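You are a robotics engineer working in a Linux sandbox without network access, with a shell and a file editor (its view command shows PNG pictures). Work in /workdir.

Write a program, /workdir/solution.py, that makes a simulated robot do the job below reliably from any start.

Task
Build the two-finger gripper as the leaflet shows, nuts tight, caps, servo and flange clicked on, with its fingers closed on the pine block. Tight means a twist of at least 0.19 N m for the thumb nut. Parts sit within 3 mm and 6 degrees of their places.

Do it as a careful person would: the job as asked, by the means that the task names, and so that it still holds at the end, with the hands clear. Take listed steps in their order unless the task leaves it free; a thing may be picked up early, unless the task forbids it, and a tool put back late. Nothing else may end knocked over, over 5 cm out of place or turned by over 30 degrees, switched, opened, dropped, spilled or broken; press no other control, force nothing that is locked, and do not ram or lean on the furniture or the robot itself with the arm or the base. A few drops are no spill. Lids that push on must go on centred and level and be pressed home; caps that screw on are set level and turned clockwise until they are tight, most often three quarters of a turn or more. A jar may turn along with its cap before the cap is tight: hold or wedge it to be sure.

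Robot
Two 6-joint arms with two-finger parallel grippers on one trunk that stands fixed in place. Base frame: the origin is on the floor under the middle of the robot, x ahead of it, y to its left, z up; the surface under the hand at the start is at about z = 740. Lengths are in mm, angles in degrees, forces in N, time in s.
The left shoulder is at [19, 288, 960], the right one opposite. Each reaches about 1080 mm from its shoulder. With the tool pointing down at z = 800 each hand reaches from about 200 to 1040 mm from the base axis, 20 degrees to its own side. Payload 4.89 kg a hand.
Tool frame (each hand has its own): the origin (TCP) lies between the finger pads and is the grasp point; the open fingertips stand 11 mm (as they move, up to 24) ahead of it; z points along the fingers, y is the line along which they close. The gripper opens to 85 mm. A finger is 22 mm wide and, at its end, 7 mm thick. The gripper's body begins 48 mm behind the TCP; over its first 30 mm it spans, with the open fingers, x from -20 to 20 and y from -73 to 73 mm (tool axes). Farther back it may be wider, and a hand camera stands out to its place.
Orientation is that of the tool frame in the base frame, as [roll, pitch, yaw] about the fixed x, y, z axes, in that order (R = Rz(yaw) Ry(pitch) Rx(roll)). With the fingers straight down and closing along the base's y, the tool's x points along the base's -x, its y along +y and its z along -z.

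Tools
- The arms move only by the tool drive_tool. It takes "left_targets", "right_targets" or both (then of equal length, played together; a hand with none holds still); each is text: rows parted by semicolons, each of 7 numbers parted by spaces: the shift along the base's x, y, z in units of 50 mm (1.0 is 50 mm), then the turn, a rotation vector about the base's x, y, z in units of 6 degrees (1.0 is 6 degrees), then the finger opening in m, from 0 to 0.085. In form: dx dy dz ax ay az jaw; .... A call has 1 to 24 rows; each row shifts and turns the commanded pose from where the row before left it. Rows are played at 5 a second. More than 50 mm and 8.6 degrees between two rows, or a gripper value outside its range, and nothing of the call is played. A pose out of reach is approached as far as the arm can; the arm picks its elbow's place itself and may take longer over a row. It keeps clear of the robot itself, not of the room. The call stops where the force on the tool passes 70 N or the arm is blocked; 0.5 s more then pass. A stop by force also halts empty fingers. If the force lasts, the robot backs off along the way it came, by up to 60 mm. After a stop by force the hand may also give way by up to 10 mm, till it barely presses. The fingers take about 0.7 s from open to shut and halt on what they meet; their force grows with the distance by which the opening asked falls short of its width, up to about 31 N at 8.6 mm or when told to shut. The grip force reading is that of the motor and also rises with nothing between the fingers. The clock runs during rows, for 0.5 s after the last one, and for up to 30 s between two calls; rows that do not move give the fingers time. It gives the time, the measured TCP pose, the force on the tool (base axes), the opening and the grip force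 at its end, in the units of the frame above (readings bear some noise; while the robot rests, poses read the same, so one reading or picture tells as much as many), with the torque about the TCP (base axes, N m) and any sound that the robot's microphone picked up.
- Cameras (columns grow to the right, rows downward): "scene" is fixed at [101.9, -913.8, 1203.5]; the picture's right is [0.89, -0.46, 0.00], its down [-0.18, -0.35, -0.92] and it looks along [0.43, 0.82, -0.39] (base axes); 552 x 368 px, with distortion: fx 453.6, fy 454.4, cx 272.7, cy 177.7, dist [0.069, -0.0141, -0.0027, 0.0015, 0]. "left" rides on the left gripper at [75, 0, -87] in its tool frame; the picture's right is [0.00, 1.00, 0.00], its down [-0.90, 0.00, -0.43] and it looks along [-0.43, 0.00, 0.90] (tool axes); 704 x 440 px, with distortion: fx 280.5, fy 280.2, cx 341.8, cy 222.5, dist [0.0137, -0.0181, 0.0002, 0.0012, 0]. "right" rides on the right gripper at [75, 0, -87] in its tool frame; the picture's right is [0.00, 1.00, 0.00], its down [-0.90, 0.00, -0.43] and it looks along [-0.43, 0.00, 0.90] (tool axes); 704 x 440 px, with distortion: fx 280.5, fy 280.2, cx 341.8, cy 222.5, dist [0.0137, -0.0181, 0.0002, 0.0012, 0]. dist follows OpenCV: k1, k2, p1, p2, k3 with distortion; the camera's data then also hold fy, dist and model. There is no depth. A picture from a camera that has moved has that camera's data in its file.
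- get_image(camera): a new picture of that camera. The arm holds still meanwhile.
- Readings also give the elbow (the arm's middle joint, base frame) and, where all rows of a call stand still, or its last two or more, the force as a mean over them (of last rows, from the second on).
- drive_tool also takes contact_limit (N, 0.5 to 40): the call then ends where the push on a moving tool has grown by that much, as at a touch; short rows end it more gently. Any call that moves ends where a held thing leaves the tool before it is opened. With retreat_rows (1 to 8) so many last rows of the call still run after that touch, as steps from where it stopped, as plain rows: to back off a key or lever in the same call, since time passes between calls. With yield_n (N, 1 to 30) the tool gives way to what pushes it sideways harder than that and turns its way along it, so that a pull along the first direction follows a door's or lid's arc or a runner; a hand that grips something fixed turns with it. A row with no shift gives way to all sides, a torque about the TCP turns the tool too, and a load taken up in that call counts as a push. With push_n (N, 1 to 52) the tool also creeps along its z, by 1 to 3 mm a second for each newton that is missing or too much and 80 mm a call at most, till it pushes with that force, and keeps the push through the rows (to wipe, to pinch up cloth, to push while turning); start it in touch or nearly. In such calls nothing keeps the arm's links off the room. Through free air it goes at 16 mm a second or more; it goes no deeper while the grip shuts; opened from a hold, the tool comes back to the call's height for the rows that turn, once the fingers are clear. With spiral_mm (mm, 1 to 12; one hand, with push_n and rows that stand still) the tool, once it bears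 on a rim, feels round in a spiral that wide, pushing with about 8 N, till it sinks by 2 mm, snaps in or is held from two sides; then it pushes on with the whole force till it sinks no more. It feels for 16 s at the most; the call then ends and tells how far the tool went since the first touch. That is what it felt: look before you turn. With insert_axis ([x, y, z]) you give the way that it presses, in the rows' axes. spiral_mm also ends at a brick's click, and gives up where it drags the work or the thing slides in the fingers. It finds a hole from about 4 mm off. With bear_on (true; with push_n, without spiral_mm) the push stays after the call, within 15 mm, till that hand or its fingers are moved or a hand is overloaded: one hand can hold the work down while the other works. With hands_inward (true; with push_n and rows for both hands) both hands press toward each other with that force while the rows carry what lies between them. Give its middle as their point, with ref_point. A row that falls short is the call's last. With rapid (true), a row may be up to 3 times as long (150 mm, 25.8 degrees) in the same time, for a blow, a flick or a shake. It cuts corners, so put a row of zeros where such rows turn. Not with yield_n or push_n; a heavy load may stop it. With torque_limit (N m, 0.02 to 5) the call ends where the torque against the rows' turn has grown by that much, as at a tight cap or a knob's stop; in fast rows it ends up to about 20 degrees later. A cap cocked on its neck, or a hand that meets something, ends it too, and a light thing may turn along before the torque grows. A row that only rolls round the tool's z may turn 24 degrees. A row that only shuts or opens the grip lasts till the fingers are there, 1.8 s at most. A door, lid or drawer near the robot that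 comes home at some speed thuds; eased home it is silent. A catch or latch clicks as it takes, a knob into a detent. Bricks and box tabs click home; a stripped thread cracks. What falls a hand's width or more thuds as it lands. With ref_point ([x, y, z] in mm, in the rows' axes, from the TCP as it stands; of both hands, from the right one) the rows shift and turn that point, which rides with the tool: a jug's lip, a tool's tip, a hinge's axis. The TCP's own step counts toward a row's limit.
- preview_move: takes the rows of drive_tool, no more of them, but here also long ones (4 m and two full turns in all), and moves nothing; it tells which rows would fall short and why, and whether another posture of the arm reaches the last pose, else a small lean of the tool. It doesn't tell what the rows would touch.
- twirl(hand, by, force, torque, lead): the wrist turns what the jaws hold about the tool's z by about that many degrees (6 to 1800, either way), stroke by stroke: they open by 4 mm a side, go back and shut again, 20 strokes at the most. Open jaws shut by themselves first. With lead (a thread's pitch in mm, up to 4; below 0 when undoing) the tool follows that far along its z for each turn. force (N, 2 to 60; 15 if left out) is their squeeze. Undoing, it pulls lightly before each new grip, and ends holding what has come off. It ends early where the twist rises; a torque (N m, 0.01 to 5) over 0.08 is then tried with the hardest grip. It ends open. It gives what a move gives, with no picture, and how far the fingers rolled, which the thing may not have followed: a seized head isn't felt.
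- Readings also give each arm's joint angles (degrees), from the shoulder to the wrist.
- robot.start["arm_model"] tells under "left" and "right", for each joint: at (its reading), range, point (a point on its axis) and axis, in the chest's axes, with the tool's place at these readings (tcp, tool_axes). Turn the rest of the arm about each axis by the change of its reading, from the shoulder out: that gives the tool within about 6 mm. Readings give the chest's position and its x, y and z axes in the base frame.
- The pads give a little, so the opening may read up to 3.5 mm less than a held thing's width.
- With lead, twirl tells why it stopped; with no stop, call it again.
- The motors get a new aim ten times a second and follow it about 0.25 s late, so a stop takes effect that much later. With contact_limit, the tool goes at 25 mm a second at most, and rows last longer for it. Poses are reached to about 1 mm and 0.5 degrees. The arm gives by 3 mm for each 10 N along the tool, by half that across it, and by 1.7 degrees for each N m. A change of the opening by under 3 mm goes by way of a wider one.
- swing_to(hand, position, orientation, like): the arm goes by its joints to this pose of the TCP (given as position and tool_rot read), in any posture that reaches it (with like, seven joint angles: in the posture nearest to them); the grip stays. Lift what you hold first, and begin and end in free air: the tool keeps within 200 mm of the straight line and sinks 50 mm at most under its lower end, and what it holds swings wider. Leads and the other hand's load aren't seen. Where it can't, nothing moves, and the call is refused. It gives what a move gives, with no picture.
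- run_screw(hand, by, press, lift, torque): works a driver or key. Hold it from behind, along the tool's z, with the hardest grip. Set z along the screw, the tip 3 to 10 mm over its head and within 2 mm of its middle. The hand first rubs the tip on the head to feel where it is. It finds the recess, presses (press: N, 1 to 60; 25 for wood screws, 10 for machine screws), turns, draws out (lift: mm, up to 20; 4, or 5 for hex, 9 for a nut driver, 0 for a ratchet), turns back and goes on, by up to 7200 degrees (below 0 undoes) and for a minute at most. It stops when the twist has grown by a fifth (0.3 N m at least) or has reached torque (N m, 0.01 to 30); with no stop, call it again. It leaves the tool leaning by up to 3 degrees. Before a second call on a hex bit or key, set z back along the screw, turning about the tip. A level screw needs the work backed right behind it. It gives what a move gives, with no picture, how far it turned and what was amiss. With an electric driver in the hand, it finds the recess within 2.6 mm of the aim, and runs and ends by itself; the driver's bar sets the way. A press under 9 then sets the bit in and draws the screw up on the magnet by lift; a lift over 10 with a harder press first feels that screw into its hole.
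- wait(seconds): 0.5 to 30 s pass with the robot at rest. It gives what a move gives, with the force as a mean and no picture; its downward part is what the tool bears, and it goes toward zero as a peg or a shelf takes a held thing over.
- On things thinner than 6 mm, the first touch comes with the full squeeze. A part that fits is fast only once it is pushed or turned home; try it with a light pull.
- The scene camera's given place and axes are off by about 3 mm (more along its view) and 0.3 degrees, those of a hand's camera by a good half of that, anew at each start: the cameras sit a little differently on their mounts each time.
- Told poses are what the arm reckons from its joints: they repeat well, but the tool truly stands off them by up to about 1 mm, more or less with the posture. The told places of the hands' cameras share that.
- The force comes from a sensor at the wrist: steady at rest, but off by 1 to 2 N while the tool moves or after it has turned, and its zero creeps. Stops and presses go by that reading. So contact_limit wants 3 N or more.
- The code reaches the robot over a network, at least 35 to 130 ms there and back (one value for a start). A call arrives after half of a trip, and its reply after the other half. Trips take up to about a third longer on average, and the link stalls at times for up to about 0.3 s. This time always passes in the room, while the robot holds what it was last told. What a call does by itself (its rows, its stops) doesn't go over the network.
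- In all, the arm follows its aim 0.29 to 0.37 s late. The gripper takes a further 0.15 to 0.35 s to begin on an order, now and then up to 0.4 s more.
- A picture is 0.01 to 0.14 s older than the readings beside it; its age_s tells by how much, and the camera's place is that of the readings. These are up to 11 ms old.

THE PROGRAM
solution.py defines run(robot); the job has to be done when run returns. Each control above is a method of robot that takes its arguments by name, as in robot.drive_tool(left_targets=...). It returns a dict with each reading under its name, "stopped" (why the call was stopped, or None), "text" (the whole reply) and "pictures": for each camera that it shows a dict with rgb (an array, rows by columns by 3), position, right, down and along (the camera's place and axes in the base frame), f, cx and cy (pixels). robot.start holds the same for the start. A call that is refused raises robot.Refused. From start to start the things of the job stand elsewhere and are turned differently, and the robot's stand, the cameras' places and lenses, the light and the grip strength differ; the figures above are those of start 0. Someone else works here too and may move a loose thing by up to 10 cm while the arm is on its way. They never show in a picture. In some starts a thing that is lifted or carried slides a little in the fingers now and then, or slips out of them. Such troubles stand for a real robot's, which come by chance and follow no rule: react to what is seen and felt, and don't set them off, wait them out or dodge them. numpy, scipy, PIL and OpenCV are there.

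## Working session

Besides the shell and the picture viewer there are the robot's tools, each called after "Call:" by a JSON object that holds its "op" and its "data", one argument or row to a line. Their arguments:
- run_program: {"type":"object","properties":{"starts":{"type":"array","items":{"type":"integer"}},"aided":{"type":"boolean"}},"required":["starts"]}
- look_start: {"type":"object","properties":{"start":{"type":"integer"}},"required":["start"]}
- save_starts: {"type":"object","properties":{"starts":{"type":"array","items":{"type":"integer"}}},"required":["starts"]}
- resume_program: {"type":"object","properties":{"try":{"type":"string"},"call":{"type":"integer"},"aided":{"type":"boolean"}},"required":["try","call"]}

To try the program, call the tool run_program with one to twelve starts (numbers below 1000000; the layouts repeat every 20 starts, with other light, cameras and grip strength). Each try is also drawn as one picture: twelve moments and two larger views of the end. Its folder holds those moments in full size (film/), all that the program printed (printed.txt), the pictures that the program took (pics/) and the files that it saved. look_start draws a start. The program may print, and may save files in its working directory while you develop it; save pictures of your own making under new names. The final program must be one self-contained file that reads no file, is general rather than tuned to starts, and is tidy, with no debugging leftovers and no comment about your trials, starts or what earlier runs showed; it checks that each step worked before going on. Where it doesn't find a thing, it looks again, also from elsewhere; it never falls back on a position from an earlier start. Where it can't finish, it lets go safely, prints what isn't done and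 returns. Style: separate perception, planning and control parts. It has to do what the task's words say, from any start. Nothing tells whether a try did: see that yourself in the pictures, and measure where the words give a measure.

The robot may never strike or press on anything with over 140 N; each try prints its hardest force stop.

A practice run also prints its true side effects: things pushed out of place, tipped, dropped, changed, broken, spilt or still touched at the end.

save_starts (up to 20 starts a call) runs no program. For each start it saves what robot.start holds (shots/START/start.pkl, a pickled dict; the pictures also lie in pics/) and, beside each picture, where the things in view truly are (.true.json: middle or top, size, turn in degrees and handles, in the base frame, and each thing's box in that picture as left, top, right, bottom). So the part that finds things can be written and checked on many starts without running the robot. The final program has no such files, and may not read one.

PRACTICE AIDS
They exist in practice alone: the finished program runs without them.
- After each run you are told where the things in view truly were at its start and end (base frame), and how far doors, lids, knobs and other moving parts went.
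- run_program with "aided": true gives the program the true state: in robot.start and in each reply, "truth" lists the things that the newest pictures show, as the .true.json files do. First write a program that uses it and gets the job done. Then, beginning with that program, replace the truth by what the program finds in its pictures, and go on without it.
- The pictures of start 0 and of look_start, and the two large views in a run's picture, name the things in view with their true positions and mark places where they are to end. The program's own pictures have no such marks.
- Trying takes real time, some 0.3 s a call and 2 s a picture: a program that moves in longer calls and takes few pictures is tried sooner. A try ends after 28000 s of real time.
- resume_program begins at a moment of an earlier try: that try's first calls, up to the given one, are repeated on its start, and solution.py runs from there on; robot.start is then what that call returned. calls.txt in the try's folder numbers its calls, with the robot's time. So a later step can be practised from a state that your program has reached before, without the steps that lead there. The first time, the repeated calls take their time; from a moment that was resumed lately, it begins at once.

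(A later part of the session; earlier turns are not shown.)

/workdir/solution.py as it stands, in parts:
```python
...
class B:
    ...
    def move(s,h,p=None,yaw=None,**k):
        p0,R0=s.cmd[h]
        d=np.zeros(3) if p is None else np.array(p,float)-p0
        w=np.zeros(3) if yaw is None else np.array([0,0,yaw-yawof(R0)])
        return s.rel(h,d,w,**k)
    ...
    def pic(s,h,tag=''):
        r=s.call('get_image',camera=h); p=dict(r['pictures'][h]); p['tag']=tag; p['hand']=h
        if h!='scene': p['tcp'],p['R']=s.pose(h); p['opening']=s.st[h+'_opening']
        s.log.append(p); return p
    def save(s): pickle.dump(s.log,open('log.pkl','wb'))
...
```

Call:
{"op": "run_program", "data": {
  "starts": [0]
}}

```text
start 0: the program ran to its end; ended at 96 s after 109 calls; force stops 0; side effects: none; picture: runs/006_start0/film.png
truly, at the start (base frame, mm): blue gear link middle [634.0, 258.0, 754.0], turned -97.0 degrees; plain link middle [645.0, 93.0, 754.0], turned 78.0 degrees; blue finger middle [379.0, 376.0, 756.0], turned -88.0 degrees; finger pad middle [444.0, 510.0, 752.0], turned -44.0 degrees; red gear link middle [599.0, -393.0, 754.0], turned 5.0 degrees; plain link middle [332.0, -60.0, 754.0], turned -9.0 degrees; red finger middle [505.0, -260.0, 756.0], turned 20.0 degrees; finger pad middle [466.0, -498.0, 752.0], turned 132.0 degrees; drive pinion middle [352.0, -118.0, 752.0], turned 160.0 degrees; gear cover middle [626.0, 419.0, 747.0], turned -154.0 degrees; pine block middle [453.0, -404.0, 786.0], turned -92.0 degrees; pivot cap middle [360.0, 8.0, 748.0], turned 128.0 degrees; pivot cap middle [361.0, 192.0, 748.0], turned 32.0 degrees; thumb nut middle [392.0, -207.0, 749.0], turned 164.0 degrees; pivot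 cap middle [369.0, -302.0, 748.0], turned -111.0 degrees; pivot cap middle [601.0, -325.0, 748.0], turned -31.0 degrees
truly, at the end (base frame, mm): blue gear link middle [634.0, 258.0, 754.0], turned -97.0 degrees; plain link middle [645.0, 93.0, 754.0], turned 78.0 degrees; blue finger middle [379.0, 376.0, 756.0], turned -88.0 degrees; finger pad middle [444.0, 510.0, 752.0], turned -44.0 degrees; red gear link middle [599.0, -393.0, 754.0], turned 5.0 degrees; plain link middle [332.0, -60.0, 754.0], turned -9.0 degrees; red finger middle [505.0, -260.0, 756.0], turned 20.0 degrees; finger pad middle [466.0, -498.0, 752.0], turned 132.0 degrees; drive pinion middle [352.0, -118.0, 752.0], turned 160.0 degrees; gear cover middle [626.0, 419.0, 747.0], turned -154.0 degrees; pine block middle [453.0, -404.0, 786.0], turned -92.0 degrees; pivot cap middle [360.0, 8.0, 748.0], turned 128.0 degrees; pivot cap middle [361.0, 192.0, 748.0], turned 32.0 degrees; thumb nut middle [392.0, -207.0, 749.0], turned 164.0 degrees; pivot cap middle [369.0, -302.0, 748.0], turned -111.0 degrees; pivot cap middle [601.0, -325.0, 748.0], turned -31.0 degrees
.1 ] [26.1, 24.3, 0.0, 110.0, 134.0, 91.0, 50.9]
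rx [ 0. -0. -0.] [0.2 0.2 0.2] [179.0, 0.5, -155.1] [ 1.12 -0.03 -0.1 ] [26.1, 24.4, 0.0, 110.0, 134.0, 91.0, 50.9]
rx [ 0. -0. -0.] [0.2 0.2 0.2] [179.0, 0.5, -155.1] [ 1.12 -0.03 -0.1 ] [26.1, 24.4, 0.0, 110.0, 134.0, 91.0, 50.9]
rx [ 0. -0. -0.] [0.2 0.2 0.2] [179.0, 0.5, -155.1] [ 1.12 -0.03 -0.1 ] [26.1, 24.4, 0.0, 110.0, 134.0, 91.0, 50.9]
rx [ 0. -0. -0.] [0.2 0.2 0.2] [179.0, 0.5, -155.1] [ 1.12 -0.03 -0.1 ] [26.1, 24.4, 0.0, 110.0, 134.0, 91.0, 50.9]
rx [ 0. -0. -0.] [0.2 0.2 0.2] [179.0, 0.5, -155.1] [ 1.12 -0.03 -0.1 ] [26.1, 24.4, 0.0, 110.0, 134.0, 91.0, 50.9]
rx [ 0. -0. -0.] [0.2 0.2 0.2] [179.0, 0.5, -155.1] [ 1.12 -0.03 -0.1 ] [26.1, 24.4, 0.0, 110.0, 134.0, 91.0, 50.9]
rx [ 0. -0. -0.] [0.2 0.1 0.2] [179.3, 0.1, -155.1] [ 0.68  0.2  -0.1 ] [25.8, 24.3, 0.0, 110.1, 134.0, 90.5, 50.7]
rx [ 0. -0. -0.] [0.3 0.2 0.2] [179.3, 0.1, -155.1] [ 0.68  0.2  -0.1 ] [25.8, 24.3, 0.0, 110.1, 134.0, 90.5, 50.7]
rx [ 0. -0. -0.] [-0.4 -0.5  0. ] [179.7, 0.4, -155.1] [ 0.44 -0.24 -0.1 ] [25.9, 24.2, 0.0, 110.5, 134.7, 90.5, 50.8]
rx [ 0. -0. -0.] [-0.4 -0.5  0.2] [179.7, 0.4, -155.1] [ 0.44 -0.24 -0.1 ] [25.9, 24.2, 0.0, 110.5, 134.7, 90.5, 50.8]
rx [ 0. -0. -0.] [-0.4 -0.5  0.1] [-179.9, 0.0, -155.1] [-0.09 -0.04 -0.1 ] [25.7, 24.1, 0.0, 110.6, 134.8, 90.0, 50.6]
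swing 0.0 [ 0. -0. -0.] [-0.3 -0.4  0.2] [-180.0, 0.0, -155.1] [-0.  -0.  -0.1] [25.7, 24.1, 0.0, 110.6, 134.8, 90.0, 50.6]
swing 0.3 [ 0. -0. -0.] [0.5 0.7 0.4] [-180.0, 0.0, -155.1] [-0.  -0.  -0.1] [25.6, 24.1, 0.0, 110.6, 134.8, 90.0, 50.5]
swing 0.6 [ 0. -0. -0.] [0.5 0.6 0.4] [180.0, 0.0, -154.6] [0.  0.  0.4] [25.6, 24.1, 0.0, 110.6, 134.8, 90.0, 51.0]
swing 0.9 [ 0. -0. -0.] [0.6 1.4 1.3] [-179.9, 0.0, -154.6] [-0.09 -0.04  0.4 ] [25.5, 24.0, 0.0, 110.6, 134.6, 90.0, 50.9]
time_s: 96.5
left_position: [500.6, 61.4, 831.3]
left_tool_rot: [-179.9, 0.0, -154.6]
left_ft_force: [0.7, 0.8, 0.5]
left_moment: [-0.09, 0.1, -0.05]
left_opening: 85.1
left_gripper_force: 0.1
left_joint angles: [25.5, 24.0, 0.0, 110.6, 134.6, 90.0, 50.9]
left_elbow: [213.1, 339.1, 1348.0]
right_position: [660.5, -394.6, 1022.2]
right_tool_rot: [-180.0, 0.0, 180.0]
right_ft_force: [0.5, 0.0, 0.2]
right_moment: [0.0, 0.09, -0.01]
right_opening: 85.1
right_gripper_force: 0.0
right_joint angles: [-10.4, 14.8, 0.0, 90.9, 105.7, 90.0, -10.4]
right_elbow: [168.2, -433.1, 1370.9]
chest position: [0.1, -0.2, 960.0]
chest axes: [[1.0, 0.0, 0.0], [0.0, 1.0, 0.0], [0.0, 0.0, 1.0]]
```

```bash
cd /workdir; head -108 runs/006_start0/printed.txt | tr -s ' ' | sed 's/\[ /[/g; s/ \]/]/g' | awk -F'[][]' '{print $1,$2,"|",$4,"|",$6}'; sed -n '109,135p' runs/006_start0/printed.txt | tail -4
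```

```text
x  0.2 -0. -0. | 0.3 -0.2 0.1 | 180.0, 0.0, -155.1
x  0.4 -0. -0. | 0.2 -0.1 0. | 180.0, 0.0, -155.1
x  0.6 -0. -0. | 0.2 -0.2 0. | 180.0, 0.0, -155.1
x  0.8 -0. -0. | 0.2 -0.1 0. | 180.0, 0.0, -155.1
x  1. -0. -0. | 0.2 -0.1 0. | 180.0, 0.0, -155.1
x  1.2 -0. -0. | 1.5 0.3 0.2 | 180.0, 0.0, -155.1
x  1.4 -0. -0. | 1.5 0.3 0.2 | 180.0, 0.0, -155.1
x  1.6 -0. -0. | 1.5 0.3 0.2 | 180.0, 0.0, -155.1
x  1.8 -0. -0. | 1.5 0.3 0.2 | 180.0, 0.0, -155.1
x  2. -0. -0. | 1.5 0.2 0.2 | 180.0, 0.0, -155.1
x  2.2 -0. -0. | 1.5 0.3 0.2 | 180.0, 0.0, -155.1
x  2.4 -0. -0. | 2.4 -0.5 0.1 | 180.0, 0.0, -155.1
x  2.2 -0. -0. | 2.4 -0.4 0. | 180.0, 0.0, -155.1
x  2. -0. -0. | 1.5 0. 0.1 | 180.0, 0.0, -155.1
x  1.8 -0. -0. | 1.5 0. 0.2 | 180.0, 0.0, -155.1
x  1.6 -0. -0. | 1.5 0. 0.2 | 180.0, 0.0, -155.1
x  1.4 -0. -0. | 1.5 0. 0.2 | 180.0, 0.0, -155.1
x  1.2 -0. -0. | 1.5 0. 0.2 | 180.0, 0.0, -155.1
x  1. -0. -0. | 1.5 0. 0.2 | 180.0, 0.0, -155.1
x  0.8 -0. -0. | 0.6 0.6 0. | 180.0, 0.0, -155.1
x  0.6 -0. -0. | 0.7 0.6 0.1 | 180.0, 0.0, -155.1
x  0.4 -0. -0. | 0.1 -0.5 0. | 180.0, 0.0, -155.1
x  0.2 -0. -0. | 0.1 -0.4 0. | 180.0, 0.0, -155.1
x  0. -0. -0. | 0.1 -0.4 0. | 180.0, 0.0, -155.1
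y  0. 0.2 -0. | 0.1 -0.4 0. | 180.0, 0.0, -155.1
y  0. 0.4 -0. | -0.6 1. 0.1 | 180.0, 0.0, -155.1
y  0. 0.6 -0. | -0.5 1. 0.2 | 180.0, 0.0, -155.1
y  0. 0.8 -0. | -0.5 1. 0.2 | 180.0, 0.0, -155.1
y  0. 1. -0. | -0.5 1. 0.2 | 180.0, 0.0, -155.1
y  0. 1.2 -0. | -0.5 1. 0.2 | 180.0, 0.0, -155.1
y  0. 1.4 -0. | -0.5 1. 0.2 | 180.0, 0.0, -155.1
y  0. 1.6 -0. | 0.1 1.9 0.1 | 180.0, 0.0, -155.1
y  0. 1.8 -0. | 0.1 1.9 0.2 | 180.0, 0.0, -155.1
y  0. 2. -0. | 0.1 1.9 0.2 | 180.0, 0.0, -155.1
y  0. 2.2 -0. | 0.1 1.9 0.2 | 180.0, 0.0, -155.1
y  0. 2.4 -0. | 0.1 1.9 0.2 | 180.0, 0.0, -155.1
y  0. 2.2 -0. | 0.1 1.9 0.2 | 180.0, 0.0, -155.1
y  0. 2. -0. | 0.1 1.9 0.2 | 180.0, 0.0, -155.1
y  0. 1.8 -0. | 0.1 1.9 0.2 | 180.0, 0.0, -155.1
y  0. 1.6 -0. | 0.1 1.9 0.2 | 180.0, 0.0, -155.1
y  0. 1.4 -0. | 0.1 1.9 0.2 | 180.0, 0.0, -155.1
y  0. 1.2 -0. | -0.4 0.9 0. | 180.0, 0.0, -155.1
y  0. 1. -0. | -0.3 1. 0. | 180.0, 0.0, -155.1
y  0. 0.8 -0. | -0.3 1. 0. | 180.0, 0.0, -155.1
y  0. 0.6 -0. | -0.3 1. 0. | 180.0, 0.0, -155.1
y  0. 0.4 -0. | -0.3 1. 0. | 180.0, 0.0, -155.1
y  0. 0.2 -0. | -0.3 1. 0. | 180.0, 0.0, -155.1
y  0. -0. -0. | -0.9 -0.1 0.2 | 180.0, 0.0, -155.1
z  0. -0. 0.2 | -0.9 0. 0.2 | 180.0, 0.0, -155.1
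z  0. -0. 0.4 | -0.9 0. 0.2 | 180.0, 0.0, -155.1
z  0. -0. 0.6 | -0.9 0. 0.2 | 180.0, 0.0, -155.1
z  0. -0. 0.8 | -0.9 0. 0.2 | 180.0, 0.0, -155.1
z  0. -0. 1. | 0.3 -0.4 1. | 180.0, 0.0, -155.1
z  0. -0. 1.2 | 0.3 -0.4 1. | 180.0, 0.0, -155.1
z  0. -0. 1.4 | 0.3 -0.4 1. | 180.0, 0.0, -155.1
z  0. -0. 1.6 | 0.3 -0.4 1. | 180.0, 0.0, -155.1
z  0. -0. 1.8 | 0.3 -0.4 1. | 180.0, 0.0, -155.1
z  0. -0. 2. | -0.1 -0.3 2. | 180.0, 0.0, -155.1
z  0. -0. 2.2 | -0.1 -0.3 2. | 180.0, 0.0, -155.1
z  0. -0. 2.4 | -0.1 -0.3 2. | 180.0, 0.0, -155.1
z  0. -0. 2.2 | -0.1 -0.3 2. | 180.0, 0.0, -155.1
z  0. -0. 2. | -0.1 -0.3 2. | 180.0, 0.0, -155.1
z  0. -0. 1.8 | -0.1 -0.3 2. | 180.0, 0.0, -155.1
z  0. -0. 1.6 | -0.1 -0.3 2. | 180.0, 0.0, -155.1
z  0. -0. 1.4 | 0. -0.4 1.2 | 180.0, 0.0, -155.1
z  0. -0. 1.2 | 0. -0.4 1.2 | 180.0, 0.0, -155.1
z  0. -0. 1. | 0. -0.4 1.2 | 180.0, 0.0, -155.1
z  0. -0. 0.8 | 0. -0.4 1.2 | 180.0, 0.0, -155.1
z  0. -0. 0.6 | 0. -0.4 1.2 | 180.0, 0.0, -155.1
z  0. -0. 0.4 | -0.7 -0.1 0.1 | 180.0, 0.0, -155.1
z  0. -0. 0.2 | -0.6 -0.1 0.1 | 180.0, 0.0, -155.1
z  0. -0. -0. | -0.6 -0.1 0.1 | 180.0, 0.0, -155.1
rz  0. -0. -0. | -0.6 -0.1 0.1 | 180.0, 0.0, -155.1
rz  0. -0. -0. | -0.6 -0.1 0.1 | 180.0, 0.0, -154.6
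rz  0. -0. -0. | -0.6 -0.1 0.1 | 180.0, 0.0, -154.6
rz  0. -0. -0. | -0.6 -0.1 0.1 | 180.0, 0.0, -154.6
rz  0. -0. -0. | 0. -0.5 0.3 | -180.0, 0.0, -154.1
rz  0. -0. -0. | 0. -0.5 0.2 | -180.0, 0.0, -154.1
rz  0. -0. -0. | 0. -0.5 0.3 | -180.0, 0.0, -154.1
rz  0. -0. -0. | 0. -0.5 0.3 | -180.0, 0.0, -153.6
rz  0. -0. -0. | 0. -0.5 0.3 | -180.0, 0.0, -154.1
rz  0. -0. -0. | 0. -0.5 0.3 | -180.0, 0.0, -154.1
rz  0. -0. -0. | 0. -0.5 0.3 | -180.0, 0.0, -154.1
rz  0. -0. -0. | 0. -0.5 0.3 | -180.0, 0.0, -154.1
rz  0. -0. -0. | -0.3 -0.4 0.3 | -180.0, 0.0, -154.6
rz  0. -0. -0. | -0.3 -0.4 0.2 | -180.0, 0.0, -154.6
rz  0. -0. -0. | -0.3 -0.4 0.2 | -180.0, 0.0, -154.6
rz  0. -0. -0. | -0.3 -0.4 0.2 | 180.0, 0.0, -155.1
rx  0. -0. -0. | -0.3 -0.4 0.2 | 180.0, 0.0, -155.1
rx  0. -0. -0. | -0.3 -0.4 0.3 | 179.7, 0.4, -155.1
rx  0. -0. -0. | -0.4 -0.5 0.2 | 179.7, 0.4, -155.1
rx  0. -0. -0. | -0.4 -0.5 0.2 | 179.7, 0.4, -155.1
rx  0. -0. -0. | 0.3 0.2 0.2 | 179.0, 0.5, -155.1
rx  0. -0. -0. | 0.2 0.2 0.2 | 179.0, 0.5, -155.1
rx  0. -0. -0. | 0.2 0.2 0.2 | 179.0, 0.5, -155.1
rx  0. -0. -0. | 0.2 0.2 0.2 | 179.0, 0.5, -155.1
rx  0. -0. -0. | 0.2 0.2 0.2 | 179.0, 0.5, -155.1
rx  0. -0. -0. | 0.2 0.2 0.2 | 179.0, 0.5, -155.1
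rx  0. -0. -0. | 0.2 0.2 0.2 | 179.0, 0.5, -155.1
rx  0. -0. -0. | 0.2 0.1 0.2 | 179.3, 0.1, -155.1
rx  0. -0. -0. | 0.3 0.2 0.2 | 179.3, 0.1, -155.1
rx  0. -0. -0. | -0.4 -0.5 0. | 179.7, 0.4, -155.1
rx  0. -0. -0. | -0.4 -0.5 0.2 | 179.7, 0.4, -155.1
rx  0. -0. -0. | -0.4 -0.5 0.1 | -179.9, 0.0, -155.1
swing 0.0  0. -0. -0. | -0.3 -0.4 0.2 | -180.0, 0.0, -155.1
swing 0.3  0. -0. -0. | 0.5 0.7 0.4 | -180.0, 0.0, -155.1
swing 0.6  0. -0. -0. | 0.5 0.6 0.4 | 180.0, 0.0, -154.6
swing 0.9  0. -0. -0. | 0.6 1.4 1.3 | -179.9, 0.0, -154.6
right_joint angles: [-10.4, 14.8, 0.0, 90.9, 105.7, 90.0, -10.4]
right_elbow: [168.2, -433.1, 1370.9]
chest position: [0.1, -0.2, 960.0]
chest axes: [[1.0, 0.0, 0.0], [0.0, 1.0, 0.0], [0.0, 0.0, 1.0]]
```

```bash
cd /workdir
cat mot.txt > solution.py; cat >> solution.py <<'E'
def run(robot):
    b=B(robot)
    for h,s in (('left',1),('right',-1)):
        b.move(h,[*b.cmd[h][0][:2],1060],step=48)
        for x,y in ((675,170),(410,170),(410,520),(675,520)):
            b.move(h,[x,s*y,1060],0,step=48); b.pic(h,'survey')
    b.save()
    def pv(h,p,y):
        p0,R0=b.cmd[h]; d=(np.array(p)-p0)/50
        r=robot.preview_move(**{h+'_targets':'%f %f 0 0 0 %f 0.04; 0 0 %f 0 0 0 0.04'%(d[0],d[1],y/6,d[2])}); print(h,p,y,{k:v for k,v in r.items()})
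    pv('right',[309,-351,770],-80); pv('right',[309,-351,770],60); pv('left',[285,391,770],0); pv('left',[500,0,770],175); pv('left',[600,-500,770],0)
E
```

```text
(no output)
```

Call:
{"op": "run_program", "data": {
  "starts": [0,1,2,3,4,5,6,7,8,9]
}}

```text
start 0: the program ran to its end; ended at 22 s after 23 calls; force stops 0; side effects: none; picture: runs/007_start0/film.png
truly, at the start (base frame, mm): blue gear link middle [634.0, 258.0, 754.0], turned -97.0 degrees; plain link middle [645.0, 93.0, 754.0], turned 78.0 degrees; blue finger middle [379.0, 376.0, 756.0], turned -88.0 degrees; finger pad middle [444.0, 510.0, 752.0], turned -44.0 degrees; red gear link middle [599.0, -393.0, 754.0], turned 5.0 degrees; plain link middle [332.0, -60.0, 754.0], turned -9.0 degrees; red finger middle [505.0, -260.0, 756.0], turned 20.0 degrees; finger pad middle [466.0, -498.0, 752.0], turned 132.0 degrees; drive pinion middle [352.0, -118.0, 752.0], turned 160.0 degrees; gear cover middle [626.0, 419.0, 747.0], turned -154.0 degrees; pine block middle [453.0, -404.0, 786.0], turned -92.0 degrees; pivot cap middle [360.0, 8.0, 748.0], turned 128.0 degrees; pivot cap middle [361.0, 192.0, 748.0], turned 32.0 degrees; thumb nut middle [392.0, -207.0, 749.0], turned 164.0 degrees; pivot cap middle [369.0, -302.0, 748.0], turned -111.0 degrees; pivot cap middle [601.0, -325.0, 748.0], turned -31.0 degrees
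truly, at the end (base frame, mm): blue gear link middle [634.0, 258.0, 754.0], turned -97.0 degrees; plain link middle [645.0, 93.0, 754.0], turned 78.0 degrees; blue finger middle [379.0, 376.0, 756.0], turned -88.0 degrees; finger pad middle [444.0, 510.0, 752.0], turned -44.0 degrees; red gear link middle [599.0, -393.0, 754.0], turned 5.0 degrees; plain link middle [332.0, -60.0, 754.0], turned -9.0 degrees; red finger middle [505.0, -260.0, 756.0], turned 20.0 degrees; finger pad middle [466.0, -498.0, 752.0], turned 132.0 degrees; drive pinion middle [352.0, -118.0, 752.0], turned 160.0 degrees; gear cover middle [626.0, 419.0, 747.0], turned -154.0 degrees; pine block middle [453.0, -404.0, 786.0], turned -92.0 degrees; pivot cap middle [360.0, 8.0, 748.0], turned 128.0 degrees; pivot cap middle [361.0, 192.0, 748.0], turned 32.0 degrees; thumb nut middle [392.0, -207.0, 749.0], turned 164.0 degrees; pivot cap middle [369.0, -302.0, 748.0], turned -111.0 degrees; pivot cap middle [601.0, -325.0, 748.0], turned -31.0 degrees
right [309, -351, 770] -80 {'stopped': None, 'text': "right hand would fall short: row 2 (row 2: the arm would meet the robot's body; short by 41.0 mm and 0.0 degrees; no clear posture reaches the last pose from here; it does with the tool turned by [-3.0, 15.0, 0.0] degrees about the base axes)", 'right hand would fall short': "row 2 (row 2: the arm would meet the robot's body; short by 41.0 mm and 0.0 degrees; no clear posture reaches the last pose from here; it does with the tool turned by [-3.0, 15.0, 0.0] degrees about the base axes)", 'pictures': {}}
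right [309, -351, 770] 60 {'stopped': None, 'text': "right hand would fall short: row 2 (row 2: the arm would meet the robot's body; short by 41.0 mm and 0.0 degrees; no clear posture reaches the last pose from here; it does with the tool turned by [-8.0, -13.0, 0.0] degrees about the base axes)", 'right hand would fall short': "row 2 (row 2: the arm would meet the robot's body; short by 41.0 mm and 0.0 degrees; no clear posture reaches the last pose from here; it does with the tool turned by [-8.0, -13.0, 0.0] degrees about the base axes)", 'pictures': {}}
left [285, 391, 770] 0 {'stopped': None, 'text': "left hand would fall short: row 2 (row 2: the arm would meet the robot's body; short by 80.0 mm and 0.0 degrees; another posture of the arm reaches the last pose)", 'left hand would fall short': "row 2 (row 2: the arm would meet the robot's body; short by 80.0 mm and 0.0 degrees; another posture of the arm reaches the last pose)", 'pictures': {}}
left [500, 0, 770] 175 {'stopped': None, 'text': 'left hand would fall short: row 1, 2 (row 1: joint 6 at its end (1 is at the shoulder); short by 73.0 mm and 24.0 degrees; another posture of the arm reaches the last pose)', 'left hand would fall short': 'row 1, 2 (row 1: joint 6 at its end (1 is at the shoulder); short by 73.0 mm and 24.0 degrees; another posture of the arm reaches the last pose)', 'pictures': {}}
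left [600, -500, 770] 0 {'stopped': None, 'text': 'left hand would fall short: row 1, 2 (row 1: joint 3 at its end (1 is at the shoulder); short by 275.0 mm and 0.0 degrees; no clear posture reaches the last pose from here)', 'left hand would fall short': 'row 1, 2 (row 1: joint 3 at its end (1 is at the shoulder); short by 275.0 mm and 0.0 degrees; no clear posture reaches the last pose from here)', 'pictures': {}}

start 1: the program ran to its end; ended at 19 s after 23 calls; force stops 0; side effects: none; picture: runs/007_start1/film.png
truly, at the start (base frame, mm): blue gear link middle [573.0, 322.0, 754.0], turned 66.0 degrees; plain link middle [736.0, 205.0, 754.0], turned 49.0 degrees; blue finger middle [426.0, 165.0, 756.0], turned -52.0 degrees; finger pad middle [639.0, 157.0, 752.0], turned 169.0 degrees; red gear link middle [426.0, -309.0, 754.0], turned 66.0 degrees; plain link middle [489.0, -498.0, 754.0], turned 19.0 degrees; red finger middle [437.0, -415.0, 756.0], turned -14.0 degrees; finger pad middle [510.0, -571.0, 752.0], turned -170.0 degrees; drive pinion middle [446.0, 309.0, 752.0], turned -40.0 degrees; gear cover middle [642.0, 482.0, 747.0], turned -172.0 degrees; pine block middle [683.0, -336.0, 786.0], turned 115.0 degrees; pivot cap middle [739.0, 139.0, 748.0], turned -163.0 degrees; pivot cap middle [593.0, 208.0, 748.0], turned 4.0 degrees; thumb nut middle [417.0, 255.0, 749.0], turned -7.0 degrees; pivot cap middle [384.0, -34.0, 748.0], turned 179.0 degrees; pivot cap middle [471.0, -17.0, 748.0], turned 3.0 degrees
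truly, at the end (base frame, mm): blue gear link middle [573.0, 322.0, 754.0], turned 66.0 degrees; plain link middle [736.0, 205.0, 754.0], turned 49.0 degrees; blue finger middle [426.0, 165.0, 756.0], turned -52.0 degrees; finger pad middle [639.0, 157.0, 752.0], turned 169.0 degrees; red gear link middle [426.0, -309.0, 754.0], turned 66.0 degrees; plain link middle [489.0, -498.0, 754.0], turned 19.0 degrees; red finger middle [437.0, -415.0, 756.0], turned -14.0 degrees; finger pad middle [510.0, -571.0, 752.0], turned -170.0 degrees; gear cover middle [642.0, 482.0, 747.0], turned -172.0 degrees; pine block middle [683.0, -336.0, 786.0], turned 115.0 degrees; pivot cap middle [739.0, 139.0, 748.0], turned -163.0 degrees; pivot cap middle [593.0, 208.0, 748.0], turned 4.0 degrees; pivot cap middle [384.0, -34.0, 748.0], turned 179.0 degrees; pivot cap middle [471.0, -17.0, 748.0], turned 3.0 degrees; thumb nut middle [714.0, 57.0, 749.0], turned 88.0 degrees; servo motor middle [525.0, 192.0, 761.0], turned -93.0 degrees
right [309, -351, 770] -80 {'stopped': None, 'text': "right hand would fall short: row 2 (row 2: the arm would meet the robot's body; short by 41.0 mm and 0.0 degrees; no clear posture reaches the last pose from here; it does with the tool turned by [-3.0, 15.0, 0.0] degrees about the base axes)", 'right hand would fall short': "row 2 (row 2: the arm would meet the robot's body; short by 41.0 mm and 0.0 degrees; no clear posture reaches the last pose from here; it does with the tool turned by [-3.0, 15.0, 0.0] degrees about the base axes)", 'pictures': {}}
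right [309, -351, 770] 60 {'stopped': None, 'text': "right hand would fall short: row 2 (row 2: the arm would meet the robot's body; short by 42.0 mm and 0.0 degrees; no clear posture reaches the last pose from here; it does with the tool turned by [-7.0, -13.0, 0.0] degrees about the base axes)", 'right hand would fall short': "row 2 (row 2: the arm would meet the robot's body; short by 42.0 mm and 0.0 degrees; no clear posture reaches the last pose from here; it does with the tool turned by [-7.0, -13.0, 0.0] degrees about the base axes)", 'pictures': {}}
left [285, 391, 770] 0 {'stopped': None, 'text': "left hand would fall short: row 2 (row 2: the arm would meet the robot's body; short by 79.0 mm and 0.0 degrees; another posture of the arm reaches the last pose)", 'left hand would fall short': "row 2 (row 2: the arm would meet the robot's body; short by 79.0 mm and 0.0 degrees; another posture of the arm reaches the last pose)", 'pictures': {}}
left [500, 0, 770] 175 {'stopped': None, 'text': 'left hand would fall short: row 1, 2 (row 1: joint 6 at its end (1 is at the shoulder); short by 73.0 mm and 24.0 degrees; another posture of the arm reaches the last pose)', 'left hand would fall short': 'row 1, 2 (row 1: joint 6 at its end (1 is at the shoulder); short by 73.0 mm and 24.0 degrees; another posture of the arm reaches the last pose)', 'pictures': {}}
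left [600, -500, 770] 0 {'stopped': None, 'text': 'left hand would fall short: row 1, 2 (row 1: joint 3 at its end (1 is at the shoulder); short by 276.0 mm and 0.0 degrees; no clear posture reaches the last pose from here)', 'left hand would fall short': 'row 1, 2 (row 1: joint 3 at its end (1 is at the shoulder); short by 276.0 mm and 0.0 degrees; no clear posture reaches the last pose from here)', 'pictures': {}}

start 2: the program ran to its end; ended at 24 s after 23 calls; force stops 0; side effects: none; picture: runs/007_start2/film.png
truly, at the start (base frame, mm): blue gear link middle [836.0, 249.0, 754.0], turned -19.0 degrees; plain link middle [414.0, 3.0, 754.0], turned 24.0 degrees; blue finger middle [588.0, 257.0, 756.0], turned -67.0 degrees; finger pad middle [395.0, -95.0, 752.0], turned -25.0 degrees; red gear link middle [459.0, -535.0, 754.0], turned 65.0 degrees; plain link middle [732.0, -352.0, 754.0], turned 71.0 degrees; red finger middle [467.0, -375.0, 756.0], turned 69.0 degrees; finger pad middle [588.0, -393.0, 752.0], turned 104.0 degrees; drive pinion middle [535.0, -275.0, 752.0], turned -99.0 degrees; gear cover middle [648.0, 446.0, 747.0], turned -83.0 degrees; pine block middle [613.0, -481.0, 786.0], turned -170.0 degrees; pivot cap middle [412.0, 215.0, 748.0], turned 119.0 degrees; pivot cap middle [694.0, 237.0, 748.0], turned 35.0 degrees; thumb nut middle [493.0, 308.0, 749.0], turned -70.0 degrees; pivot cap middle [586.0, -277.0, 748.0], turned -18.0 degrees; pivot cap middle [400.0, -346.0, 748.0], turned 176.0 degrees
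truly, at the end (base frame, mm): blue gear link middle [836.0, 249.0, 754.0], turned -19.0 degrees; plain link middle [414.0, 3.0, 754.0], turned 24.0 degrees; blue finger middle [588.0, 257.0, 756.0], turned -67.0 degrees; finger pad middle [395.0, -95.0, 752.0], turned -25.0 degrees; red gear link middle [459.0, -535.0, 754.0], turned 65.0 degrees; plain link middle [732.0, -352.0, 754.0], turned 71.0 degrees; red finger middle [467.0, -375.0, 756.0], turned 69.0 degrees; finger pad middle [588.0, -393.0, 752.0], turned 104.0 degrees; drive pinion middle [535.0, -275.0, 752.0], turned -99.0 degrees; gear cover middle [648.0, 446.0, 747.0], turned -83.0 degrees; pine block middle [613.0, -481.0, 786.0], turned -170.0 degrees; pivot cap middle [412.0, 215.0, 748.0], turned 119.0 degrees; pivot cap middle [694.0, 237.0, 748.0], turned 35.0 degrees; thumb nut middle [493.0, 308.0, 749.0], turned -70.0 degrees; pivot cap middle [586.0, -277.0, 748.0], turned -18.0 degrees; pivot cap middle [400.0, -346.0, 748.0], turned 176.0 degrees
right [309, -351, 770] -80 {'stopped': None, 'text': "right hand would fall short: row 2 (row 2: the arm would meet the robot's body; short by 41.0 mm and 0.0 degrees; no clear posture reaches the last pose from here; it does with the tool turned by [-3.0, 15.0, 0.0] degrees about the base axes)", 'right hand would fall short': "row 2 (row 2: the arm would meet the robot's body; short by 41.0 mm and 0.0 degrees; no clear posture reaches the last pose from here; it does with the tool turned by [-3.0, 15.0, 0.0] degrees about the base axes)", 'pictures': {}}
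right [309, -351, 770] 60 {'stopped': None, 'text': "right hand would fall short: row 2 (row 2: the arm would meet the robot's body; short by 41.0 mm and 0.0 degrees; no clear posture reaches the last pose from here; it does with the tool turned by [-8.0, -13.0, 0.0] degrees about the base axes)", 'right hand would fall short': "row 2 (row 2: the arm would meet the robot's body; short by 41.0 mm and 0.0 degrees; no clear posture reaches the last pose from here; it does with the tool turned by [-8.0, -13.0, 0.0] degrees about the base axes)", 'pictures': {}}
left [285, 391, 770] 0 {'stopped': None, 'text': "left hand would fall short: row 2 (row 2: the arm would meet the robot's body; short by 79.0 mm and 0.0 degrees; another posture of the arm reaches the last pose)", 'left hand would fall short': "row 2 (row 2: the arm would meet the robot's body; short by 79.0 mm and 0.0 degrees; another posture of the arm reaches the last pose)", 'pictures': {}}
left [500, 0, 770] 175 {'stopped': None, 'text': 'left hand would fall short: row 1, 2 (row 1: joint 6 at its end (1 is at the shoulder); short by 73.0 mm and 24.0 degrees; another posture of the arm reaches the last pose)', 'left hand would fall short': 'row 1, 2 (row 1: joint 6 at its end (1 is at the shoulder); short by 73.0 mm and 24.0 degrees; another posture of the arm reaches the last pose)', 'pictures': {}}
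left [600, -500, 770] 0 {'stopped': None, 'text': 'left hand would fall short: row 1, 2 (row 1: joint 3 at its end (1 is at the shoulder); short by 275.0 mm and 0.0 degrees; no clear posture reaches the last pose from here)', 'left hand would fall short': 'row 1, 2 (row 1: joint 3 at its end (1 is at the shoulder); short by 275.0 mm and 0.0 degrees; no clear posture reaches the last pose from here)', 'pictures': {}}

start 3: the program ran to its end; ended at 20 s after 23 calls; force stops 0; side effects: none; picture: runs/007_start3/film.png
truly, at the start (base frame, mm): blue gear link middle [619.0, 290.0, 754.0], turned -122.0 degrees; plain link middle [277.0, 235.0, 754.0], turned -96.0 degrees; blue finger middle [385.0, 208.0, 756.0], turned 179.0 degrees; finger pad middle [523.0, 271.0, 752.0], turned 28.0 degrees; red gear link middle [633.0, -309.0, 754.0], turned 46.0 degrees; plain link middle [376.0, -200.0, 754.0], turned -56.0 degrees; red finger middle [416.0, -402.0, 756.0], turned -106.0 degrees; finger pad middle [311.0, -325.0, 752.0], turned 118.0 degrees; drive pinion middle [349.0, 86.0, 752.0], turned -88.0 degrees; gear cover middle [401.0, 356.0, 747.0], turned -144.0 degrees; pine block middle [653.0, -506.0, 786.0], turned 2.0 degrees; pivot cap middle [638.0, 16.0, 748.0], turned -140.0 degrees; pivot cap middle [497.0, 169.0, 748.0], turned -98.0 degrees; thumb nut middle [616.0, 129.0, 749.0], turned 143.0 degrees; pivot cap middle [385.0, -32.0, 748.0], turned -129.0 degrees; pivot cap middle [366.0, -139.0, 748.0], turned 51.0 degrees
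truly, at the end (base frame, mm): blue gear link middle [619.0, 290.0, 754.0], turned -122.0 degrees; plain link middle [277.0, 235.0, 754.0], turned -96.0 degrees; blue finger middle [385.0, 208.0, 756.0], turned 179.0 degrees; finger pad middle [523.0, 271.0, 752.0], turned 28.0 degrees; red gear link middle [633.0, -309.0, 754.0], turned 46.0 degrees; plain link middle [376.0, -200.0, 754.0], turned -56.0 degrees; red finger middle [416.0, -402.0, 756.0], turned -106.0 degrees; finger pad middle [311.0, -325.0, 752.0], turned 118.0 degrees; drive pinion middle [349.0, 86.0, 752.0], turned -88.0 degrees; gear cover middle [401.0, 356.0, 747.0], turned -144.0 degrees; pine block middle [653.0, -506.0, 786.0], turned 2.0 degrees; pivot cap middle [638.0, 16.0, 748.0], turned -140.0 degrees; pivot cap middle [497.0, 169.0, 748.0], turned -98.0 degrees; thumb nut middle [616.0, 129.0, 749.0], turned 143.0 degrees; pivot cap middle [385.0, -32.0, 748.0], turned -129.0 degrees; pivot cap middle [366.0, -139.0, 748.0], turned 51.0 degrees
right [309, -351, 770] -80 {'stopped': None, 'text': "right hand would fall short: row 2 (row 2: the arm would meet the robot's body; short by 41.0 mm and 0.0 degrees; no clear posture reaches the last pose from here; it does with the tool turned by [-3.0, 15.0, 0.0] degrees about the base axes)", 'right hand would fall short': "row 2 (row 2: the arm would meet the robot's body; short by 41.0 mm and 0.0 degrees; no clear posture reaches the last pose from here; it does with the tool turned by [-3.0, 15.0, 0.0] degrees about the base axes)", 'pictures': {}}
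right [309, -351, 770] 60 {'stopped': None, 'text': "right hand would fall short: row 2 (row 2: the arm would meet the robot's body; short by 41.0 mm and 0.0 degrees; no clear posture reaches the last pose from here; it does with the tool turned by [-7.0, -13.0, 0.0] degrees about the base axes)", 'right hand would fall short': "row 2 (row 2: the arm would meet the robot's body; short by 41.0 mm and 0.0 degrees; no clear posture reaches the last pose from here; it does with the tool turned by [-7.0, -13.0, 0.0] degrees about the base axes)", 'pictures': {}}
left [285, 391, 770] 0 {'stopped': None, 'text': "left hand would fall short: row 2 (row 2: the arm would meet the robot's body; short by 79.0 mm and 0.0 degrees; another posture of the arm reaches the last pose)", 'left hand would fall short': "row 2 (row 2: the arm would meet the robot's body; short by 79.0 mm and 0.0 degrees; another posture of the arm reaches the last pose)", 'pictures': {}}
left [500, 0, 770] 175 {'stopped': None, 'text': 'left hand would fall short: row 1, 2 (row 1: joint 6 at its end (1 is at the shoulder); short by 73.0 mm and 24.0 degrees; another posture of the arm reaches the last pose)', 'left hand would fall short': 'row 1, 2 (row 1: joint 6 at its end (1 is at the shoulder); short by 73.0 mm and 24.0 degrees; another posture of the arm reaches the last pose)', 'pictures': {}}
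left [600, -500, 770] 0 {'stopped': None, 'text': 'left hand would fall short: row 1, 2 (row 1: joint 3 at its end (1 is at the shoulder); short by 276.0 mm and 0.0 degrees; no clear posture reaches the last pose from here)', 'left hand would fall short': 'row 1, 2 (row 1: joint 3 at its end (1 is at the shoulder); short by 276.0 mm and 0.0 degrees; no clear posture reaches the last pose from here)', 'pictures': {}}

start 4: the program ran to its end; ended at 21 s after 23 calls; force stops 0; side effects: none; picture: runs/007_start4/film.png
truly, at the start (base frame, mm): blue gear link middle [666.0, 301.0, 754.0], turned 8.0 degrees; plain link middle [580.0, 242.0, 754.0], turned 92.0 degrees; blue finger middle [494.0, 173.0, 756.0], turned -102.0 degrees; finger pad middle [413.0, 395.0, 752.0], turned -30.0 degrees; red gear link middle [661.0, -362.0, 754.0], turned -167.0 degrees; plain link middle [457.0, -537.0, 754.0], turned -161.0 degrees; red finger middle [527.0, -455.0, 756.0], turned -87.0 degrees; finger pad middle [474.0, -343.0, 752.0], turned -13.0 degrees; drive pinion middle [415.0, -105.0, 752.0], turned 158.0 degrees; gear cover middle [420.0, 193.0, 747.0], turned -89.0 degrees; pine block middle [729.0, -537.0, 786.0], turned 39.0 degrees; pivot cap middle [451.0, 47.0, 748.0], turned 22.0 degrees; pivot cap middle [598.0, 375.0, 748.0], turned 71.0 degrees; thumb nut middle [502.0, 296.0, 749.0], turned -5.0 degrees; pivot cap middle [479.0, -11.0, 748.0], turned 174.0 degrees; pivot cap middle [475.0, -432.0, 748.0], turned -18.0 degrees
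truly, at the end (base frame, mm): blue gear link middle [666.0, 301.0, 754.0], turned 8.0 degrees; plain link middle [580.0, 242.0, 754.0], turned 92.0 degrees; blue finger middle [494.0, 173.0, 756.0], turned -102.0 degrees; finger pad middle [413.0, 395.0, 752.0], turned -30.0 degrees; red gear link middle [661.0, -362.0, 754.0], turned -167.0 degrees; plain link middle [457.0, -537.0, 754.0], turned -161.0 degrees; red finger middle [527.0, -455.0, 756.0], turned -87.0 degrees; finger pad middle [474.0, -343.0, 752.0], turned -13.0 degrees; drive pinion middle [415.0, -105.0, 752.0], turned 158.0 degrees; gear cover middle [420.0, 193.0, 747.0], turned -89.0 degrees; pine block middle [729.0, -537.0, 786.0], turned 39.0 degrees; pivot cap middle [451.0, 47.0, 748.0], turned 22.0 degrees; pivot cap middle [598.0, 375.0, 748.0], turned 71.0 degrees; thumb nut middle [502.0, 296.0, 749.0], turned -5.0 degrees; pivot cap middle [479.0, -11.0, 748.0], turned 174.0 degrees; pivot cap middle [475.0, -432.0, 748.0], turned -18.0 degrees
right [309, -351, 770] -80 {'stopped': None, 'text': "right hand would fall short: row 2 (row 2: the arm would meet the robot's body; short by 42.0 mm and 0.0 degrees; no clear posture reaches the last pose from here; it does with the tool turned by [-3.0, 15.0, 0.0] degrees about the base axes)", 'right hand would fall short': "row 2 (row 2: the arm would meet the robot's body; short by 42.0 mm and 0.0 degrees; no clear posture reaches the last pose from here; it does with the tool turned by [-3.0, 15.0, 0.0] degrees about the base axes)", 'pictures': {}}
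right [309, -351, 770] 60 {'stopped': None, 'text': "right hand would fall short: row 2 (row 2: the arm would meet the robot's body; short by 42.0 mm and 0.0 degrees; no clear posture reaches the last pose from here; it does with the tool turned by [-7.0, -13.0, 0.0] degrees about the base axes)", 'right hand would fall short': "row 2 (row 2: the arm would meet the robot's body; short by 42.0 mm and 0.0 degrees; no clear posture reaches the last pose from here; it does with the tool turned by [-7.0, -13.0, 0.0] degrees about the base axes)", 'pictures': {}}
left [285, 391, 770] 0 {'stopped': None, 'text': "left hand would fall short: row 2 (row 2: the arm would meet the robot's body; short by 77.0 mm and 0.0 degrees; another posture of the arm reaches the last pose)", 'left hand would fall short': "row 2 (row 2: the arm would meet the robot's body; short by 77.0 mm and 0.0 degrees; another posture of the arm reaches the last pose)", 'pictures': {}}
left [500, 0, 770] 175 {'stopped': None, 'text': 'left hand would fall short: row 1, 2 (row 1: joint 6 at its end (1 is at the shoulder); short by 73.0 mm and 24.0 degrees; another posture of the arm reaches the last pose)', 'left hand would fall short': 'row 1, 2 (row 1: joint 6 at its end (1 is at the shoulder); short by 73.0 mm and 24.0 degrees; another posture of the arm reaches the last pose)', 'pictures': {}}
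left [600, -500, 770] 0 {'stopped': None, 'text': 'left hand would fall short: row 1, 2 (row 1: joint 3 at its end (1 is at the shoulder); short by 276.0 mm and 0.0 degrees; no clear posture reaches the last pose from here)', 'left hand would fall short': 'row 1, 2 (row 1: joint 3 at its end (1 is at the shoulder); short by 276.0 mm and 0.0 degrees; no clear posture reaches the last pose from here)', 'pictures': {}}

start 5: the program ran to its end; ended at 20 s after 23 calls; force stops 0; side effects: none; picture: runs/007_start5/film.png
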